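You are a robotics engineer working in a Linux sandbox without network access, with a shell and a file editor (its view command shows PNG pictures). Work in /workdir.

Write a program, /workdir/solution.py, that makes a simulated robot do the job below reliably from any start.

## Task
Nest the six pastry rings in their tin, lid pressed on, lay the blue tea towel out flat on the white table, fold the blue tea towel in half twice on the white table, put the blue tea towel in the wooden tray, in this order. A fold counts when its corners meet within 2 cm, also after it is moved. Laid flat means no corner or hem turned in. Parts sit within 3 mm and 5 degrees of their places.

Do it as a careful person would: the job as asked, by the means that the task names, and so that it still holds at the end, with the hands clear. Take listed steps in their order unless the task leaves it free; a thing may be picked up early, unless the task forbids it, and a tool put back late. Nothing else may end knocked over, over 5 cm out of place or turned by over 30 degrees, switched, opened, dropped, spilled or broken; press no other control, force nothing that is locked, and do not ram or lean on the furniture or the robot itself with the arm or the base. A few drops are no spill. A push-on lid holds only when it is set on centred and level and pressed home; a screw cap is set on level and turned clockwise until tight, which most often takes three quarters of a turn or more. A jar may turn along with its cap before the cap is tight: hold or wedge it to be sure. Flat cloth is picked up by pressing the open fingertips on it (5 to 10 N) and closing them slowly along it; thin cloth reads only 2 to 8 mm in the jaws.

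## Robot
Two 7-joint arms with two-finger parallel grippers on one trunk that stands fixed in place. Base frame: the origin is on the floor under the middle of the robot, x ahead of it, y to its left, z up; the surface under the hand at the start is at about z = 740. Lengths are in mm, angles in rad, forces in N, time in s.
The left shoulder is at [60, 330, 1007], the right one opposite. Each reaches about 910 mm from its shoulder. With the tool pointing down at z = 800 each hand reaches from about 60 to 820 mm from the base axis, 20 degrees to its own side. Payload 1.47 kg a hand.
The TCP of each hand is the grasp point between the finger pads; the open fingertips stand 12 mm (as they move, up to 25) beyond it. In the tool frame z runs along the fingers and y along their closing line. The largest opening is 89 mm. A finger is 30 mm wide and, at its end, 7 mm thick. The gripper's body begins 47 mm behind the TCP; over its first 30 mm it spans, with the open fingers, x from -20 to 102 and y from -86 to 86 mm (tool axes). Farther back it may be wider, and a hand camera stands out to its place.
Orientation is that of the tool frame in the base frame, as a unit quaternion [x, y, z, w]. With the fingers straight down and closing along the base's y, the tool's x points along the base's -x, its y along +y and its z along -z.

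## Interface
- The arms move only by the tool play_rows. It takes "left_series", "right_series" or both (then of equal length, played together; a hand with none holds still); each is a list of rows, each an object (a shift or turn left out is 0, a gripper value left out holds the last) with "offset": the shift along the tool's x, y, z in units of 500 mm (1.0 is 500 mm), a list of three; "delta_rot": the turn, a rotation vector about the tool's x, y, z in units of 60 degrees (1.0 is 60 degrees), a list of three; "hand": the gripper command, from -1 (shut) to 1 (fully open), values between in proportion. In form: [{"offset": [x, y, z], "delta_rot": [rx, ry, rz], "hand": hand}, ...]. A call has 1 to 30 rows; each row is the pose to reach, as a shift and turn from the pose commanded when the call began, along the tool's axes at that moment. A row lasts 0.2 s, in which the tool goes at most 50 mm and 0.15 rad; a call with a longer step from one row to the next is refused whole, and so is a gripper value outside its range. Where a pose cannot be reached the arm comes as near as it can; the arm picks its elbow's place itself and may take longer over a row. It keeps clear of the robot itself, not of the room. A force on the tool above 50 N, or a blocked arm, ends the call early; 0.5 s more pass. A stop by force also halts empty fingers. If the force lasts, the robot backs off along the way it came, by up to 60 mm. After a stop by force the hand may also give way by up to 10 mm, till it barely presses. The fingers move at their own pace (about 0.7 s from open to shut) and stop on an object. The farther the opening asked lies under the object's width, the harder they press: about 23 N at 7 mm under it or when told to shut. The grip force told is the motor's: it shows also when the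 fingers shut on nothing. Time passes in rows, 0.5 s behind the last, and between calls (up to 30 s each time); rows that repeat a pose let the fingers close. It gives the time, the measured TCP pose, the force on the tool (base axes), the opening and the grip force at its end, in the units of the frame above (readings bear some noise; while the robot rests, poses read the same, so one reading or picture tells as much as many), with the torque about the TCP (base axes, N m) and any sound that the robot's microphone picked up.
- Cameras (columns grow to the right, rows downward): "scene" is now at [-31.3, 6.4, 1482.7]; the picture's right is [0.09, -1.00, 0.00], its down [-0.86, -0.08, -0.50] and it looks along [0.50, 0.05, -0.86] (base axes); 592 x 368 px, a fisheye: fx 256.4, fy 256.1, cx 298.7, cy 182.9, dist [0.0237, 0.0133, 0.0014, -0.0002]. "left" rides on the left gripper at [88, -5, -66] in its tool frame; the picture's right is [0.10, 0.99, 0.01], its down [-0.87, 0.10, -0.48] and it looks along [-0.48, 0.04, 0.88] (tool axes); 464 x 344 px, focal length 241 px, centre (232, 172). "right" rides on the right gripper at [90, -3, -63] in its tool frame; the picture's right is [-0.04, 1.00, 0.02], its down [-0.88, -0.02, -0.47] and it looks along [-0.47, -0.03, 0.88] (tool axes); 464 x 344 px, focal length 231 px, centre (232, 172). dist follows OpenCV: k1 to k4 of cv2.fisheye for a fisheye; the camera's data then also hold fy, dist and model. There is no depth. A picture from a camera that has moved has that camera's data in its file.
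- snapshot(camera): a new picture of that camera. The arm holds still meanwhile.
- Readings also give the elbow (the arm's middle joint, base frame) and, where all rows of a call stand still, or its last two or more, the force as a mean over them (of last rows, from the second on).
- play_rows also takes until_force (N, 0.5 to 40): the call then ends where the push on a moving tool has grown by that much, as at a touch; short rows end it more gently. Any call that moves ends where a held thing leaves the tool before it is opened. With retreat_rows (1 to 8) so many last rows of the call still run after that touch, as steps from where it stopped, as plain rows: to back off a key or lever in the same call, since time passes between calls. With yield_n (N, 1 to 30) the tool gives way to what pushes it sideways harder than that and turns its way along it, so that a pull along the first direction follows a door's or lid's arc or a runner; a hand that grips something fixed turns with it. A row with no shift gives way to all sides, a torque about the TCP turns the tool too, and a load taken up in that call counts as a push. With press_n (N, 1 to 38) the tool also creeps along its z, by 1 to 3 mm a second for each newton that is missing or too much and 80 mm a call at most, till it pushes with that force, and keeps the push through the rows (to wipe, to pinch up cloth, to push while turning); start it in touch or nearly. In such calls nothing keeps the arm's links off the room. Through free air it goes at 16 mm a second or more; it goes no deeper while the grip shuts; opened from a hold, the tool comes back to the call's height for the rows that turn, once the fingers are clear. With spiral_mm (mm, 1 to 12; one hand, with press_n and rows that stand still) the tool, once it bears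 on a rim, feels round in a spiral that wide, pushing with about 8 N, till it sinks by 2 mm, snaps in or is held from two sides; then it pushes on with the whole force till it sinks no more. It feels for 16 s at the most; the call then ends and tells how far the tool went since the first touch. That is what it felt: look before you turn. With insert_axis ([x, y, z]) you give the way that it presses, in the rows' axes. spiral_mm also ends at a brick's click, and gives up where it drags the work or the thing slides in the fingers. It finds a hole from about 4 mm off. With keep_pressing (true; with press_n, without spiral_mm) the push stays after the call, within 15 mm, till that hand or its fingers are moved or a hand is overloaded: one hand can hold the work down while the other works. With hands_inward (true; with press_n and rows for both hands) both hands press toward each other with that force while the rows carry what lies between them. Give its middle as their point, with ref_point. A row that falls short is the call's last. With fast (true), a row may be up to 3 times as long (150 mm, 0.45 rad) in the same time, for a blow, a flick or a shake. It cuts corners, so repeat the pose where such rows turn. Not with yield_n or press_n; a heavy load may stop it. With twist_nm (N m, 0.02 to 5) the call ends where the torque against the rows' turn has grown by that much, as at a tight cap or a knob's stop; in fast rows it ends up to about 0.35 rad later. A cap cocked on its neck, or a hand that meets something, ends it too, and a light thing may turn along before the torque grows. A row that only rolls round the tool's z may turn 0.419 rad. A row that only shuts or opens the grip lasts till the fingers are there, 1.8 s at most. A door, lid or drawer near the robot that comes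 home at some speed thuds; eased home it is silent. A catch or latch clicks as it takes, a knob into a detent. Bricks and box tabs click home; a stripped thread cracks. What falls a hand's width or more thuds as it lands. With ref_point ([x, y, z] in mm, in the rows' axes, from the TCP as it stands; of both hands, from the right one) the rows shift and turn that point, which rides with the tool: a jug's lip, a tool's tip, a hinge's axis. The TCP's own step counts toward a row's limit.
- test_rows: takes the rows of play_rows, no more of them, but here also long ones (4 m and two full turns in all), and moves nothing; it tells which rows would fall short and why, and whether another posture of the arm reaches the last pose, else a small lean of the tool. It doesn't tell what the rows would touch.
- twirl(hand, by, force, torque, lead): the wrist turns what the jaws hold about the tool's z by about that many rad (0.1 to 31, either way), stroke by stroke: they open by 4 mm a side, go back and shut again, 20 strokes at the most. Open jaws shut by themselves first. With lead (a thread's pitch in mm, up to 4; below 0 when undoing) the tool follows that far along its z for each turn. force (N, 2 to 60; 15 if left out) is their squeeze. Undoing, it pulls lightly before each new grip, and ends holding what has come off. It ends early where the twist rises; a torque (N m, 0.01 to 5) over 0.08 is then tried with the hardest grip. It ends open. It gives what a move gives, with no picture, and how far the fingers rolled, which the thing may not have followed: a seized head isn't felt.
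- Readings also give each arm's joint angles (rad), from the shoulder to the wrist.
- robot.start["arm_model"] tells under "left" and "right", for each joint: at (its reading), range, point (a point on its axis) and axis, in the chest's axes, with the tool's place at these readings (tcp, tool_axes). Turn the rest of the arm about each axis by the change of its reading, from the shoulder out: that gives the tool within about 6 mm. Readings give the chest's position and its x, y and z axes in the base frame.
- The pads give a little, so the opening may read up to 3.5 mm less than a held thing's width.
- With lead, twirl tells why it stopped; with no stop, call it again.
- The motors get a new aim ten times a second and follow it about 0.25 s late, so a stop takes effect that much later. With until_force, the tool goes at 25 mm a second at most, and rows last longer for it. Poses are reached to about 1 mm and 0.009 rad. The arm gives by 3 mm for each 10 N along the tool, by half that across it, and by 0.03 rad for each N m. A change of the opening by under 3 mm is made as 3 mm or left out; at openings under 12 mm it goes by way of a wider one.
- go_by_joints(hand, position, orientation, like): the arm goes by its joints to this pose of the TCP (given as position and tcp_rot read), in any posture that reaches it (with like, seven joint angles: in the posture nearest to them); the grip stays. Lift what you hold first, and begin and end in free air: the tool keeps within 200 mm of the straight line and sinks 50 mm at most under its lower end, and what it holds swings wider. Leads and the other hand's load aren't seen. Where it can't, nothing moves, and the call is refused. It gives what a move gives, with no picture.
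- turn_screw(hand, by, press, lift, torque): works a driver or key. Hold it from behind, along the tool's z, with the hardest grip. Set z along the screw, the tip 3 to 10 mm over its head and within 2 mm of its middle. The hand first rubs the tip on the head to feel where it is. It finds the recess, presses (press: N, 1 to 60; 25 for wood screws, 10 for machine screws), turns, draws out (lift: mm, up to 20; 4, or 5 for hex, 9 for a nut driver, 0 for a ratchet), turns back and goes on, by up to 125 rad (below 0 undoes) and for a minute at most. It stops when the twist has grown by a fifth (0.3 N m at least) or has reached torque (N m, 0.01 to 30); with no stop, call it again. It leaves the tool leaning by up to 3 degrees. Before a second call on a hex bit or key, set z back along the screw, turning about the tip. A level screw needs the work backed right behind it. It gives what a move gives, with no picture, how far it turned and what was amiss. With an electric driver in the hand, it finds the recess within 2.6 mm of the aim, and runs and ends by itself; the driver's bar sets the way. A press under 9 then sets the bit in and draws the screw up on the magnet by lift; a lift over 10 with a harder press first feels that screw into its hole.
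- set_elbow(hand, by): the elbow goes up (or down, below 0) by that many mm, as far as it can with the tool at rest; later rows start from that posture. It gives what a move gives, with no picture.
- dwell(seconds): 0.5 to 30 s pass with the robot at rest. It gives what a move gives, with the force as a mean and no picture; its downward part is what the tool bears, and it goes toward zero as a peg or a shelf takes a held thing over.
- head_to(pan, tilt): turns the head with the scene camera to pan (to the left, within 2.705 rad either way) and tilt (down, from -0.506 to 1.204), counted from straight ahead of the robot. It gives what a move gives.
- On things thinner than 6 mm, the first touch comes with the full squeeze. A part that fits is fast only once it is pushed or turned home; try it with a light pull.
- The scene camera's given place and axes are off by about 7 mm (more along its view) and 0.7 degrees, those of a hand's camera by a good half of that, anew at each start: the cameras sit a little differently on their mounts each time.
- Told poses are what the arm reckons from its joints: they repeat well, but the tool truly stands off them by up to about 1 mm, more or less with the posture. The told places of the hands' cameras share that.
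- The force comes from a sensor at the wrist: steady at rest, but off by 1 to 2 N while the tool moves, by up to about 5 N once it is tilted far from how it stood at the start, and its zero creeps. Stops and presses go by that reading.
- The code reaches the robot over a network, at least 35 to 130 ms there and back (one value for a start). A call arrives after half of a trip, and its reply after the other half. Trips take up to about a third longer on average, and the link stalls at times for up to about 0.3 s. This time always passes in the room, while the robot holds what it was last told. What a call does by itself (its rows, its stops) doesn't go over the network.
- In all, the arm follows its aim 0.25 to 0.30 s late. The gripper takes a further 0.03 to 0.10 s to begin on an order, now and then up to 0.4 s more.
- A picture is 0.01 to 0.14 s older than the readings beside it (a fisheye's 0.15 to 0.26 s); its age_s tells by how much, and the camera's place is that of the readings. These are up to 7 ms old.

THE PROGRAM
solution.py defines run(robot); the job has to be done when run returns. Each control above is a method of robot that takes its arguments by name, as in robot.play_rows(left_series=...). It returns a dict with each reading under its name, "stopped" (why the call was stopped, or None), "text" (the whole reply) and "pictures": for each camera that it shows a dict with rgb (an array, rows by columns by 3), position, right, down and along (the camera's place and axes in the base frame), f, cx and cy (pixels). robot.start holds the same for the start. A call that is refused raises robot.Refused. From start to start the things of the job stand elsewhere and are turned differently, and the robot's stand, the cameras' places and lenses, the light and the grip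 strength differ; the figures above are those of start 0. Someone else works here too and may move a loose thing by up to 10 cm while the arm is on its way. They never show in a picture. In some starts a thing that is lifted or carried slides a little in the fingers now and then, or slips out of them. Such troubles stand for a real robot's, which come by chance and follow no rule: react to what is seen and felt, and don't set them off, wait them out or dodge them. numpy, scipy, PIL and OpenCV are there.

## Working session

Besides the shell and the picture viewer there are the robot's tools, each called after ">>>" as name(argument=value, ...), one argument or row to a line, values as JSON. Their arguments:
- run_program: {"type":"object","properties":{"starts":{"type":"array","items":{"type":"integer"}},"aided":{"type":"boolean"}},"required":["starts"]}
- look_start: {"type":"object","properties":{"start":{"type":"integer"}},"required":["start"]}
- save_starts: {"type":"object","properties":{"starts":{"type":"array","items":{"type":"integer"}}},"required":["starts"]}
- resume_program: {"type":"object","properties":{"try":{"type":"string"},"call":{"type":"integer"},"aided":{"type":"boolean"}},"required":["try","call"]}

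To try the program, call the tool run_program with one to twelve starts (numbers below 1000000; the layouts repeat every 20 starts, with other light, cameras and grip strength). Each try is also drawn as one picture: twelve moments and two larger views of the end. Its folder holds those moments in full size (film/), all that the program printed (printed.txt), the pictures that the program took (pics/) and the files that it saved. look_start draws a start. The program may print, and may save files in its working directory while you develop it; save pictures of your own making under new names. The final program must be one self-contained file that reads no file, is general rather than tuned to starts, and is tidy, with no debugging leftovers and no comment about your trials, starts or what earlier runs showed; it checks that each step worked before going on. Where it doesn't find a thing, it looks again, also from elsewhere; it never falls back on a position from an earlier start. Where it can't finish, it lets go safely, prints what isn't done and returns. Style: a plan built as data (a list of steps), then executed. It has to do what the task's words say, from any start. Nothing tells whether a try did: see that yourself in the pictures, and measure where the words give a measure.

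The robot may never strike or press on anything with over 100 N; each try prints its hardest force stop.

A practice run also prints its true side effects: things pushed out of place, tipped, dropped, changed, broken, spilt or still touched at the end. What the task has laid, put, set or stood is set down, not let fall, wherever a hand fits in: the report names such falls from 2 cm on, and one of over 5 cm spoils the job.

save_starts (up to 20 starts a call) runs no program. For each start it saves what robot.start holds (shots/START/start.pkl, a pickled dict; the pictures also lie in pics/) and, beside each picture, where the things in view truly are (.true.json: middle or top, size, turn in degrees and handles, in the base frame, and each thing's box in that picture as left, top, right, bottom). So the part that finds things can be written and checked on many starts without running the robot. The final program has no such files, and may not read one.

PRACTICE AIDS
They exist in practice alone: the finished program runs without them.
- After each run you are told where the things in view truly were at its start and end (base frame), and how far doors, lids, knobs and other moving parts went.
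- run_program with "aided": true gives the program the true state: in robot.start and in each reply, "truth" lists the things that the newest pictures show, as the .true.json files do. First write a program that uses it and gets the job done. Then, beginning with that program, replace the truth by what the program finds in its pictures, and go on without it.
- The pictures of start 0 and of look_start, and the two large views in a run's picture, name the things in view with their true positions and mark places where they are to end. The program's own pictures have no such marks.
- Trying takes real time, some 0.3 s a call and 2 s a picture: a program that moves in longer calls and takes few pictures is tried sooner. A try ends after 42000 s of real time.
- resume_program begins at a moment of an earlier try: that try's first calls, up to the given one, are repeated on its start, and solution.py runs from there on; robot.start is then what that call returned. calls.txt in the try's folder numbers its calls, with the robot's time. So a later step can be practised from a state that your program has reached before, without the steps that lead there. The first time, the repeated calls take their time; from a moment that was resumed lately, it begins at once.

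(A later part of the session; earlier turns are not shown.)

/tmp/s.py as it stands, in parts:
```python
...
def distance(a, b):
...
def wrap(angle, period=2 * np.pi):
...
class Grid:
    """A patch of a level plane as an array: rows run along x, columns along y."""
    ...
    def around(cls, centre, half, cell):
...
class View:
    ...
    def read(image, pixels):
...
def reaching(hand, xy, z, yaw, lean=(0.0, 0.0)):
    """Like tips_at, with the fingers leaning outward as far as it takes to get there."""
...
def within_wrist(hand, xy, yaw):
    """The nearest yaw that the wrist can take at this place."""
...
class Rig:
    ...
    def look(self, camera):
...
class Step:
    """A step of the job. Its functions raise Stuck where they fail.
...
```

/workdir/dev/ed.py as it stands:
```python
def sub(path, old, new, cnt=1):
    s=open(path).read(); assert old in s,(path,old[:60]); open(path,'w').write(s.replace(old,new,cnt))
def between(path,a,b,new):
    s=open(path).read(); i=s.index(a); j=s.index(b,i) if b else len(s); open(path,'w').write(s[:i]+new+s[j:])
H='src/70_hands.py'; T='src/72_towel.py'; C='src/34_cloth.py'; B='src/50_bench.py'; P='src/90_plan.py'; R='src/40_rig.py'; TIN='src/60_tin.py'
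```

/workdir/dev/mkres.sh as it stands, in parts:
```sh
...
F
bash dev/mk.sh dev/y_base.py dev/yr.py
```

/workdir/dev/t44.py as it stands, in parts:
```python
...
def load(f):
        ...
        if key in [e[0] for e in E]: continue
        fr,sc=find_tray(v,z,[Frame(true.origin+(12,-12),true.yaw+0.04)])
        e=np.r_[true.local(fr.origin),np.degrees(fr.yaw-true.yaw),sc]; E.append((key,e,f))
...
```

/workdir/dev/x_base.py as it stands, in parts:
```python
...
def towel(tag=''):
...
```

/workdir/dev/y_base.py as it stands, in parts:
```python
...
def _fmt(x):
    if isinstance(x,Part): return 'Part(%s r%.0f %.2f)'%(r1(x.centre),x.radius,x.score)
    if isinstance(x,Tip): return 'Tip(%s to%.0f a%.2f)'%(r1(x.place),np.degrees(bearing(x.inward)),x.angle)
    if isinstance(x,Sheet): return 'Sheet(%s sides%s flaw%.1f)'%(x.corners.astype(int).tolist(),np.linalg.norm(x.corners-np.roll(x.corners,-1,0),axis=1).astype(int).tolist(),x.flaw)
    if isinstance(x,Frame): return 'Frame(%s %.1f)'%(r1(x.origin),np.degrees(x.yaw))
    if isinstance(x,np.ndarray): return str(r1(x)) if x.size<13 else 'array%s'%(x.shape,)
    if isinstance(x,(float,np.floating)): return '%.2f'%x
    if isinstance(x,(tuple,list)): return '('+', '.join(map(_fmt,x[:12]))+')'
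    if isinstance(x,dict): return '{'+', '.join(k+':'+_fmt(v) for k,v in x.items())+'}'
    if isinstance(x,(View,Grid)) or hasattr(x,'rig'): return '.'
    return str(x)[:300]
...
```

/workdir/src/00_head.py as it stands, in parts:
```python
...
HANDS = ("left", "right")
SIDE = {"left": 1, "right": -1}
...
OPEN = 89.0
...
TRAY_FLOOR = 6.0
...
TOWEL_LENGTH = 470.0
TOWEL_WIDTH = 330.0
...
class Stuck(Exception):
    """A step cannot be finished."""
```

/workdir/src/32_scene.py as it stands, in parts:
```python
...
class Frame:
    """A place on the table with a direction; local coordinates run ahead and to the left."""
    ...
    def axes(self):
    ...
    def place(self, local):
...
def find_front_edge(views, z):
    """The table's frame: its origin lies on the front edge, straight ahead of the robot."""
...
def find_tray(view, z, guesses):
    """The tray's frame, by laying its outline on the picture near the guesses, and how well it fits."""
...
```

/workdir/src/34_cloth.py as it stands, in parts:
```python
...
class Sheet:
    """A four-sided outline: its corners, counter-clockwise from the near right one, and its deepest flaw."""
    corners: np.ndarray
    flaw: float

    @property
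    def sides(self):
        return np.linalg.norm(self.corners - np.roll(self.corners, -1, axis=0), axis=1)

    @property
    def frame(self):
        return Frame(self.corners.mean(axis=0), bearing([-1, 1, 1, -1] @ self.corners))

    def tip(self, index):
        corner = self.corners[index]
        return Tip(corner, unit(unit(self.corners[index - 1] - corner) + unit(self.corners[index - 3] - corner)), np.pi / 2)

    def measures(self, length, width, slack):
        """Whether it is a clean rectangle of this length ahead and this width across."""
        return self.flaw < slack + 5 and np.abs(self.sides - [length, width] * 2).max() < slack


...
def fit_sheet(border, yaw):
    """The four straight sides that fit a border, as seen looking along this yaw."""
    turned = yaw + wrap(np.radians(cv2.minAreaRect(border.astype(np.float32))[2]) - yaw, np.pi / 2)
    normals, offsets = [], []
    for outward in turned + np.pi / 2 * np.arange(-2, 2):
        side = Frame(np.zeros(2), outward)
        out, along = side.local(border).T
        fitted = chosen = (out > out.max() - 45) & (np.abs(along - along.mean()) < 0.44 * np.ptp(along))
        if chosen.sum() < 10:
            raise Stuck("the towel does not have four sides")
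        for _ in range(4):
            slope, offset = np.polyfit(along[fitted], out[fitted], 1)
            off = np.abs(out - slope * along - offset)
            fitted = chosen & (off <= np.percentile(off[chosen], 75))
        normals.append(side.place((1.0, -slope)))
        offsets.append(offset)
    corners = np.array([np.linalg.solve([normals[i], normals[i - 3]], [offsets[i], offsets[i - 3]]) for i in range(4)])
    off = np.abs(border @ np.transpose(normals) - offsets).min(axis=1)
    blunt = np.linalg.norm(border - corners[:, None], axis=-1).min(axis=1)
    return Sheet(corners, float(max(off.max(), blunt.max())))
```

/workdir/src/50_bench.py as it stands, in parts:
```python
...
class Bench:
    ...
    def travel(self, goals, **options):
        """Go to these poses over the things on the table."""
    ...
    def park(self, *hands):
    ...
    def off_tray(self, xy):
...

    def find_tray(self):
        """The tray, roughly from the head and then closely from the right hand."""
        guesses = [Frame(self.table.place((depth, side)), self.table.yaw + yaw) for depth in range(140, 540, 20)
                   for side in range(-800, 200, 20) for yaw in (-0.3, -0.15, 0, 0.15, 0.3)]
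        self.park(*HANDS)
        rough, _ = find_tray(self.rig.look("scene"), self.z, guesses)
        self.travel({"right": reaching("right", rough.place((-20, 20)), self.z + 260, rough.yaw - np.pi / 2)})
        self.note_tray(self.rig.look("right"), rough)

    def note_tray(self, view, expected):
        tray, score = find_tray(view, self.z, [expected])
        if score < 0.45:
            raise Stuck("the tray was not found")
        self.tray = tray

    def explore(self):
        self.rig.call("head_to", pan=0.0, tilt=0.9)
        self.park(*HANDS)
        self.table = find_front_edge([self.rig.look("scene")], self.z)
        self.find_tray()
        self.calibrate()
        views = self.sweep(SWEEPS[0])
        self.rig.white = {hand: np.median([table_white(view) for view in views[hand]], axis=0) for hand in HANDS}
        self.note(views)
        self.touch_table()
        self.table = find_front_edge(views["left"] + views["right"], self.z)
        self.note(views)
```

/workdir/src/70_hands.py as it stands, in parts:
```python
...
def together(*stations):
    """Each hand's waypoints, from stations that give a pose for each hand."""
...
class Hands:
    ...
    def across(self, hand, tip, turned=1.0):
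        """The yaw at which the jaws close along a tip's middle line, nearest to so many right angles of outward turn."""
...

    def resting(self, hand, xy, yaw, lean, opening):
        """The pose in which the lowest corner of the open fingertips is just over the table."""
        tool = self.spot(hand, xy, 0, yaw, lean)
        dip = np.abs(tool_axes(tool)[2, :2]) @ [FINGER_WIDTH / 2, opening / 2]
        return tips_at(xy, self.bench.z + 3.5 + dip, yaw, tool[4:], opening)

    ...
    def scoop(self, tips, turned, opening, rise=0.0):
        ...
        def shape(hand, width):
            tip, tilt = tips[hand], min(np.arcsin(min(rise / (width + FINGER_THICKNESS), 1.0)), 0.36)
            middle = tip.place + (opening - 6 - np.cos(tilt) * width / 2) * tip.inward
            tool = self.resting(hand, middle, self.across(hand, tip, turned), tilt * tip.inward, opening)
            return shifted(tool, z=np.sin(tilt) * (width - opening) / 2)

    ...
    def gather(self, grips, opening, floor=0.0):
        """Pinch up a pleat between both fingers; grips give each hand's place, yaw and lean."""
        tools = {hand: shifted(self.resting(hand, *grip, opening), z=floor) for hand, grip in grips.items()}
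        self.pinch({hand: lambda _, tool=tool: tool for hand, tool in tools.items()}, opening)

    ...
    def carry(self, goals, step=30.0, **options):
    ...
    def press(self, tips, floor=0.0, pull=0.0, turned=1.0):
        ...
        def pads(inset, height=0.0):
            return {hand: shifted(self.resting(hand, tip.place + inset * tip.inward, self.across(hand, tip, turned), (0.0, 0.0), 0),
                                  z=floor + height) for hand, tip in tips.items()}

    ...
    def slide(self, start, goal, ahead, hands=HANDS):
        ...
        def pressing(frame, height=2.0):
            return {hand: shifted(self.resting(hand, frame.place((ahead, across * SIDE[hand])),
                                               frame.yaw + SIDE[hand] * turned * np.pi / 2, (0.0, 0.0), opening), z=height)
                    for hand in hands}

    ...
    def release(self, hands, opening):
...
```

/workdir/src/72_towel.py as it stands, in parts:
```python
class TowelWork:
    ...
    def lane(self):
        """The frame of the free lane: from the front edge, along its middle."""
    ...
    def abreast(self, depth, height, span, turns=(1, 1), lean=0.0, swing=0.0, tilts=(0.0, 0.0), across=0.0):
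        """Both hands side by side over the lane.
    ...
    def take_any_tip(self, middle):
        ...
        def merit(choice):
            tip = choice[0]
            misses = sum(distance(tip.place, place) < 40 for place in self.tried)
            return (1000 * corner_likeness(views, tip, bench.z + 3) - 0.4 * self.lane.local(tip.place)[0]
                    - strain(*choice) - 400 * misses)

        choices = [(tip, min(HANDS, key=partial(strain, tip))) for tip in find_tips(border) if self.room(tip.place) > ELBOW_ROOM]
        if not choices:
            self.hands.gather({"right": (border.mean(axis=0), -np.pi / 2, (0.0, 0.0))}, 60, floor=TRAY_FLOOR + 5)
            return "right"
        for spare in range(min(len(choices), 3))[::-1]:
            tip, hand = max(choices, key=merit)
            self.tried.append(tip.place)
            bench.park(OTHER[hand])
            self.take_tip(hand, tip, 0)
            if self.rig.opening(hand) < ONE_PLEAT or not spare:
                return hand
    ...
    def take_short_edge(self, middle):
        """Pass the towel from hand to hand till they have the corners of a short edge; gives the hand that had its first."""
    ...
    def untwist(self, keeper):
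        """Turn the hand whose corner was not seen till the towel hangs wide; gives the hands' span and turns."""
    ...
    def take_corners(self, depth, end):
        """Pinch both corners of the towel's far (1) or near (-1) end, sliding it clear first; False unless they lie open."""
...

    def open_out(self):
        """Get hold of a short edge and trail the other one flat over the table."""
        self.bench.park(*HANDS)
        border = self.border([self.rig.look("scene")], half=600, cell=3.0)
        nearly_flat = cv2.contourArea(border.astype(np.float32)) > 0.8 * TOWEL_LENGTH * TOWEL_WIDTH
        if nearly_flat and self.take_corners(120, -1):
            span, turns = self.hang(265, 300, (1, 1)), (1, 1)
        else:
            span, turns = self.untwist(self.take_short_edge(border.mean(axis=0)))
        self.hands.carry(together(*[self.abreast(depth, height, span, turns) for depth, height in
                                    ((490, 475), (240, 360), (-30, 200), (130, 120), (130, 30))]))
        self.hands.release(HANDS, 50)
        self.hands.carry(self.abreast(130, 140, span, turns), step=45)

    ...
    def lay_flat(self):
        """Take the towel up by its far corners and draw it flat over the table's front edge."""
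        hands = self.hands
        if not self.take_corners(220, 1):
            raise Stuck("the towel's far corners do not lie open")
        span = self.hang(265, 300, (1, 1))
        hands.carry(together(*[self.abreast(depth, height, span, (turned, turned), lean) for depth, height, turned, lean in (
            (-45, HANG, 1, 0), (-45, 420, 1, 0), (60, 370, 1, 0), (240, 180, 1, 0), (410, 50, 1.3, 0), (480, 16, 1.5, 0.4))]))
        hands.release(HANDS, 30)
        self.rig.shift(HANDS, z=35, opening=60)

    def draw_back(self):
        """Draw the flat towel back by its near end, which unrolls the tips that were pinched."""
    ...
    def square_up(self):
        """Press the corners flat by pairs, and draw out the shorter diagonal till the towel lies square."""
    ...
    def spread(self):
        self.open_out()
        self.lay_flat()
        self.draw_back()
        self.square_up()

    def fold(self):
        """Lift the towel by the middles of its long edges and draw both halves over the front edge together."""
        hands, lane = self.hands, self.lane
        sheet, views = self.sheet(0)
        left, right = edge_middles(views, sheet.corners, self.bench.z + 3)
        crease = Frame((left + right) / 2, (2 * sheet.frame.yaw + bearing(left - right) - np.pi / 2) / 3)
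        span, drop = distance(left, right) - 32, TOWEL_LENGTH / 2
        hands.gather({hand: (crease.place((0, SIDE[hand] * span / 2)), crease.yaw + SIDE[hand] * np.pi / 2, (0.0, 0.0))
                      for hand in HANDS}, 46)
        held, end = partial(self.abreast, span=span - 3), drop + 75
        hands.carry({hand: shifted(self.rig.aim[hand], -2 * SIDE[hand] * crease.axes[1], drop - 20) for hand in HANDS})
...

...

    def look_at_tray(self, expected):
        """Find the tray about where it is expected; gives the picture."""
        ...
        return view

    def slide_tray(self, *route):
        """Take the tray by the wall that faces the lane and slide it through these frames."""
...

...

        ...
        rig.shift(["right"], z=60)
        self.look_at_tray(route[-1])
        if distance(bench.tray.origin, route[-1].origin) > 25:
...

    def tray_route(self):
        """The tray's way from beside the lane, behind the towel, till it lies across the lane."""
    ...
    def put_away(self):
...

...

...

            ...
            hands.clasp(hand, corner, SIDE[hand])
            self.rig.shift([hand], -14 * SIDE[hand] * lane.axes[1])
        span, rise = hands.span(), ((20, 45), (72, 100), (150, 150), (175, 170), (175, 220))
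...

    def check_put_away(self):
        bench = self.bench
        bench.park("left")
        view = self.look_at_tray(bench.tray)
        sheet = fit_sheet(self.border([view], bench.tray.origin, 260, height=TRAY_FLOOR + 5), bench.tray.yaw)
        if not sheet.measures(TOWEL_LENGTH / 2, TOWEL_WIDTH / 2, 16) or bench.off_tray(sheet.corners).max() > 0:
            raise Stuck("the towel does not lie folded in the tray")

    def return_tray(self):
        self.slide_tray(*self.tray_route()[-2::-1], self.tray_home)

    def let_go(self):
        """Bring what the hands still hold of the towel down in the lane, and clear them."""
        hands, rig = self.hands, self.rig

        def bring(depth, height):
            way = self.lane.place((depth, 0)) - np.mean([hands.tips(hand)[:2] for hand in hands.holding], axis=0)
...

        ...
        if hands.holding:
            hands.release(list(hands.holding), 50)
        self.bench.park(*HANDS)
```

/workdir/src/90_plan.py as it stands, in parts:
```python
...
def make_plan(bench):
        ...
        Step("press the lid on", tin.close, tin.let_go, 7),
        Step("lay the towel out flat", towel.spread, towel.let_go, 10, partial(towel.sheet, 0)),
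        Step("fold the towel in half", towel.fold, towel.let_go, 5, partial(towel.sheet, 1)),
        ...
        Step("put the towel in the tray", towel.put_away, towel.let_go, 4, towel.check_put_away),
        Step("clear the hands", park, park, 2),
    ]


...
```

View /workdir/view/a.png

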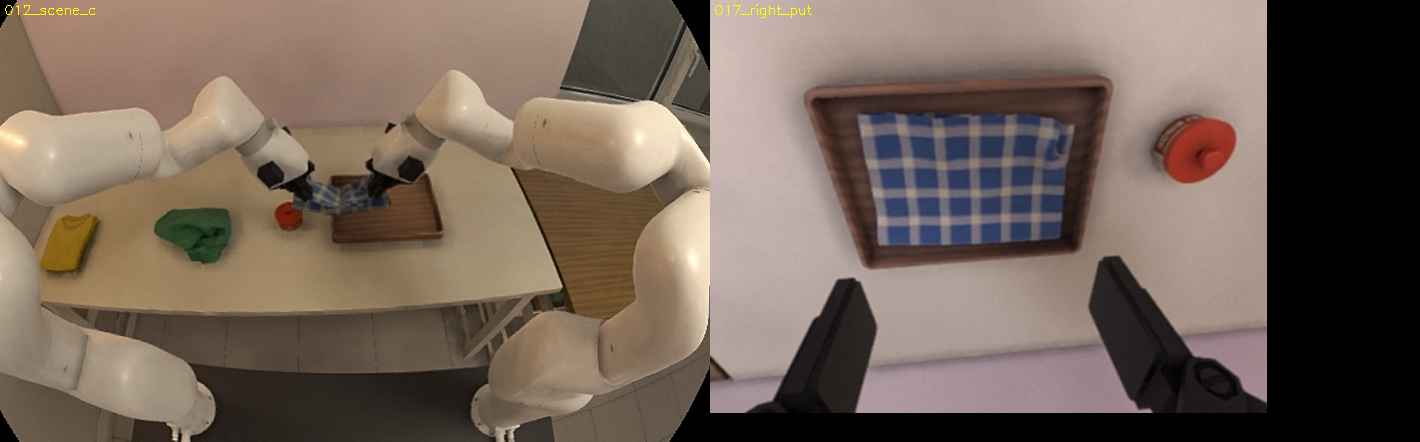

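```bash
cd /workdir && python3 - <<'E'
exec(open('dev/ed.py').read())
between(B,"    def find_tray(self):","    def explore(",'''    def find_tray(self):
        """Find the tray, roughly from the head and then closely from the right hand; gives the close picture."""
        guesses = [Frame(self.table.place((depth, side)), self.table.yaw + yaw) for depth in range(140, 540, 20)
                   for side in range(-800, 200, 20) for yaw in np.arange(-0.3, 1.9, 0.15)]
        self.park(*HANDS)
        return self.look_at_tray(find_tray(self.rig.look("scene"), self.z, guesses)[0])

    def look_at_tray(self, expected):
        stand = expected.place((0, 70))
        yaw = within_wrist("right", stand, expected.yaw - np.pi / 2)
        self.travel({"right": reaching("right", stand, self.z + 230, yaw)}, hold=1, opening=OPEN)
        view = self.rig.look("right")
        tray, score = find_tray(view, self.z, [expected])
        if score < 0.4:
            raise Stuck("the tray was not found")
        self.tray = tray
        return view

''')
between(T,"    def look_at_tray(","    def slide_tray(","")
sub(T,"self.look_at_tray(route[-1])","bench.look_at_tray(route[-1])")
sub(T,"-14 * SIDE[hand] * lane.axes[1])","-14 * SIDE[hand] * lane.axes[1], 4)")
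between(T,"    def check_put_away(","    def let_go(",'''    def check_put_away(self):
        bench = self.bench
        view = bench.find_tray()
        sheet = fit_sheet(self.border([view], bench.tray.origin, 260, height=TRAY_FLOOR + 5), bench.tray.yaw)
        if not sheet.measures(TOWEL_LENGTH / 2, TOWEL_WIDTH / 2, 24) or bench.off_tray(sheet.corners).max() > 0:
            raise Stuck("the towel does not lie folded in the tray")

    def return_tray(self):
        if self.tray_home:
            self.bench.find_tray()
            route = [self.tray_home, *self.tray_route()]
            reached = np.argmin([distance(frame.origin, self.bench.tray.origin) for frame in route[1:]])
            self.slide_tray(*route[reached::-1])
            self.tray_home = None

''')
sub(T,'''            hands.release(list(hands.holding), 50)
        self.bench.park(*HANDS)
''','''            hands.release(list(hands.holding), 50)
        self.return_tray()
        self.bench.park(*HANDS)
''')
sub(T,'"""Bring what the hands still hold of the towel down in the lane, and clear them."""','"""Bring what the hands still hold of the towel down in the lane, put the tray back and clear the hands."""')
sub(P,'''        Step("clear the hands"''','''        Step("slide the tray back to its place", towel.return_tray, park, 4, towel.check_put_away),
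        Step("clear the hands"''')
between(T,"    def open_out(self):","        self.hands.carry(together(*[self.abreast(depth, height, span, turns)",'''    def open_out(self, middle):
        """Get hold of a short edge and trail the other one flat over the table."""
        span, turns = self.untwist(self.take_short_edge(middle))
''')
sub(T,'''        """Take the towel up by its far corners and draw it flat over the table's front edge."""
        hands = self.hands
        if not self.take_corners(220, 1):
            raise Stuck("the towel's far corners do not lie open")
''','''        """Take the towel up by two open corners and draw it flat over the table's front edge."""
        hands = self.hands
        self.bench.park(*HANDS)
        border = self.border([self.rig.look("scene")], half=600, cell=3.0)
        nearly_flat = cv2.contourArea(border.astype(np.float32)) > 0.8 * TOWEL_LENGTH * TOWEL_WIDTH
        if not (nearly_flat and self.take_corners(120, -1)):
            self.open_out(border.mean(axis=0))
            if not self.take_corners(220, 1):
                raise Stuck("the towel's far corners do not lie open")
''')
sub(T,'''        self.open_out()
        self.lay_flat()
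        self.draw_back()
        self.square_up()
''','''        self.lay_flat()
        self.draw_back()
        self.square_up()

    def check_flat(self):
        if self.sheet(0)[0].blunt[1:3].max() > 13:
            raise Stuck("a corner of the towel is turned in")
''')
sub(P,"partial(towel.sheet, 0)","towel.check_flat")
sub(C,'''    """A four-sided outline: its corners, counter-clockwise from the near right one, and its deepest flaw."""
    corners: np.ndarray
''','''    """A four-sided outline: its corners, counter-clockwise from the near right one, how blunt they are, and its worst flaw."""
    corners: np.ndarray
    blunt: np.ndarray
''')
sub(C,"return Sheet(corners, float(","return Sheet(corners, blunt, float(")
sub(T,'''        hands.gather({hand: (crease.place((0, SIDE[hand] * span / 2)), crease.yaw + SIDE[hand] * np.pi / 2, (0.0, 0.0))
                      for hand in HANDS}, 46)''','''        hands.gather({hand: (crease.place((ahead, SIDE[hand] * span / 2)), crease.yaw + SIDE[hand] * np.pi / 2)
                      for hand, ahead in zip(HANDS, (0.5, -2.5))}, 46)''')
sub(T,"(border.mean(axis=0), -np.pi / 2, (0.0, 0.0))","(border.mean(axis=0), -np.pi / 2)")
sub(H,"grips give each hand's place, yaw and lean.","grips give each hand's place and yaw.")
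sub(H,"def resting(self, hand, xy, yaw, lean, opening):","def resting(self, hand, xy, yaw, opening, lean=(0.0, 0.0)):")
sub(H,"self.across(hand, tip, turned), tilt * tip.inward, opening)","self.across(hand, tip, turned), opening, tilt * tip.inward)")
sub(H,"self.across(hand, tip, turned), (0.0, 0.0), 0)","self.across(hand, tip, turned), 0)")
sub(H,"np.pi / 2, (0.0, 0.0), opening), z=height)","np.pi / 2, opening), z=height)")
sub('dev/y_base.py',"return 'Sheet(%s sides%s flaw%.1f)'%(x.corners.astype(int).tolist(),","return 'Sheet(%s blunt%s sides%s flaw%.1f)'%(x.corners.astype(int).tolist(),x.blunt.round().astype(int).tolist(),")
E
grep -n "resting(" src/*.py | cut -c1-170; cat dev/y6.py dev/lim.py; cat dev/t36.py; cat > dev/t45.py <<'E'
__name__='x'
exec(open('dev/t44.py').read())
seen=set()
for f in sorted(glob.glob('runs/*/snap_*_scene_find_tray.pkl'))+glob.glob('runs/099*/snap_015*'):
    d,v=load(f); key=f.split('/')[1].split('_')[1]+f[-8:]
    T={t['name']:t for t in d['truth'] or []}
    if key in seen or 'wooden tray' not in T: continue
    seen.add(key); t=T['wooden tray']; z=740
    table=find_front_edge([v],z)
    import time; t0=time.time()
    g=[Frame(table.place((depth, side)), table.yaw + yaw) for depth in range(140, 540, 20) for side in range(-800, 200, 20) for yaw in np.arange(-0.3, 1.9, 0.15)]
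    fr,sc=find_tray(v,z,g); print(key[:8],(fr.origin-t['centre'][:2]).round(),round(np.degrees(wrap(fr.yaw-np.radians(t['yaw'])-np.pi/2,np.pi))),round(sc,2),round(time.time()-t0,1),end=' | ')
E
python3 dev/t45.py
```

```text
src/70_hands.py:41:    def resting(self, hand, xy, yaw, opening, lean=(0.0, 0.0)):
src/70_hands.py:65:            tool = self.resting(hand, middle, self.across(hand, tip, turned), opening, tilt * tip.inward)
src/70_hands.py:72:        tools = {hand: shifted(self.resting(hand, *grip, opening), z=floor) for hand, grip in grips.items()}
src/70_hands.py:122:            return {hand: shifted(self.resting(hand, tip.place + inset * tip.inward, self.across(hand, tip, turned), 0),
src/70_hands.py:135:            return {hand: shifted(self.resting(hand, frame.place((ahead, across * SIDE[hand])),
# full plan with logging and a wall-clock limit
T0=time.time(); LIMIT=LIMIT_MIN*60
_succ=succeeds; _mk=make_plan; B=[]
class TimeUp(Exception): pass
def make_plan(b): B.append(b); return _mk(b)
def succeeds(step,action):
    b=B[0]
    if action is step.work:
        if time.time()-T0>LIMIT and 'flat' in step.name: raise TimeUp
        if 'flat' in step.name and len(B)==1: B.append(0); save_state(b)
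        log('STEP',step.name,'call',STATE['calls'],'min %.0f'%((time.time()-T0)/60))
    try:
        if action: action()
    except Stuck as e:
        log('STUCK',e); print(step.name+':',str(e)[-70:]); return False
    return True
def _after(name,cams):
    f=getattr(TowelWork,name)
    def w(self,*a):
        r=f(self,*a)
        for c in cams: snap(self.rig,c,'after_'+name)
        towel(name); return r
    setattr(TowelWork,name,w)
_after('hang',('scene',)); _after('lay_flat',HANDS)
_run=run
def run(robot):
    try: _run(robot)
    except TimeUp: print('time up')
LIMIT_MIN=42
import re,ast,os
exec(open('/workdir/dev/common.py').read())
ims=[];lab=[]
def gap(c): return -1 if c is None else int(cdist(c,c).max())
for d in sys.argv[1:]:
    L=open(d+'/log.txt').read().split('\n'); pre=edge=None; cl=''
    for i,l in enumerate(L):
        m=re.search(r'TOWEL (\[\[.*\]\])',l); c=np.array(ast.literal_eval(m.group(1))) if m else None
        if ' snap ' in l: sn=int(l.split()[2])
        if l.startswith('< sheet (., 2)'): pre=c
        if l.startswith('< slide_to_edge (., 2'): edge=c
        if l.startswith('< clasp'): cl=l.split('(')[-1]
        if l.startswith('< put_away'):
            j=next(j for j in range(i,len(L)) if ' snap ' in L[j]); n=int(L[j].split()[2]); v,T,_=mk(glob.glob(d+'/snap_%03d*'%n)[0]); t=T['linen tray']; tr=Frame(np.array(t['top'][:2]),np.radians(t['yaw']+90))
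            c=np.array(T['blue tea towel']['own_corners']); s=re.search(r'sides(.*?\]) flaw([\d.]+)',L[j+1])
            print(d[5:],n,'call',L[j].split()[0],'gaps',gap(pre),gap(edge),gap(c),'grip',cl,np.c_[tr.local(c),c[:,2]-t['top'][2]].round().astype(int).tolist(),s.groups() if s else L[j+1][:50],'top',T['blue tea towel']['top_z']-t['top'][2])
            G=Grid((-165,-130),(165,130),1.0); ims.append(v.sample(at(tr.place(G.xy),t['top'][2]+5))[0]*1.3); lab.append('%s:%d g%d'%(d[14:],n,gap(c)))
show(ims,5,labels=lab)
start1tr [ 7. -7.] 0 0.79 0.3 | start13t [15. 13.] 1 0.78 0.2 | start8tr [ 2. 24.] 1 0.73 0.2 | start10t [21. -5.] -1 0.79 0.3 | start18t [-10.  11.] 1 0.65 0.3 | start2tr [-20.  -8.] -1 0.68 0.3 | start30t [  2. -31.] 0 0.98 0.2 | start41t [-9.  5.] 0 0.74 0.3 | start48t [-47.  -0.] -1 0.8 0.2 | start50t [ -6. -20.] -1 0.9 0.3 | start61t [7. 2.] 1 0.76 0.3 | start69t [-33.   6.] 0 0.65 0.3 | start70t [ 1. 24.] 0 0.58 0.3 | start79t [ 19. -12.] 1 0.94 0.2 | start81t [8. 1.] 0 0.87 0.3 | start66n [-12.   3.] -1 0.47 0.2 | 
```

```bash
cd /workdir && python3 - <<'E'
exec(open('dev/ed.py').read())
sub(B,"        tray, score = find_tray(view, self.z, [expected])","        guesses = [Frame(origin, expected.yaw) for origin in Grid.around(expected.origin, 25, 25).xy.reshape(-1, 2)]\n        tray, score = find_tray(view, self.z, guesses)")
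sub('dev/t44.py',"[Frame(true.origin+(12,-12),true.yaw+0.04)]","[Frame(o,true.yaw+0.04) for o in Grid.around(true.origin+(32,-22),25,25).xy.reshape(-1,2)]")
sub('dev/t36.py',"if ' snap ' in L[j])","if ' snap ' in L[j] and 'right' in L[j])")
sub('dev/t36.py',"s=re.search(r'sides(.*?\\]) flaw([\\d.]+)',L[j+1])","s=re.search(r'sides(.*?\\]) flaw([\\d.]+)',L[j+2])")
E
python3 dev/t44.py 11; echo "LIMIT_MIN=55" > dev/lim.py; bash dev/mk.sh dev/y_base.py dev/lim.py dev/y6.py; cp -r src src_bak100
```

```text
runs/051_start8/snap_091_right_check_put_away.pkl [  3.3 -12.6  -2.1   0.5]
runs/083_start66/snap_129_right_find_tray.pkl [-2.5 11.2  0.2  0.6]
runs/083_start66/snap_134_right_check_put_away.pkl [-2.4 16.6 -0.5  0.6]
31 [-0.69  5.16 -0.1   0.83] [1.25 5.63 0.57 0.1 ] [ -2.46 -12.59  -2.06   0.54] [ 3.35 16.62  0.92  0.97]
```

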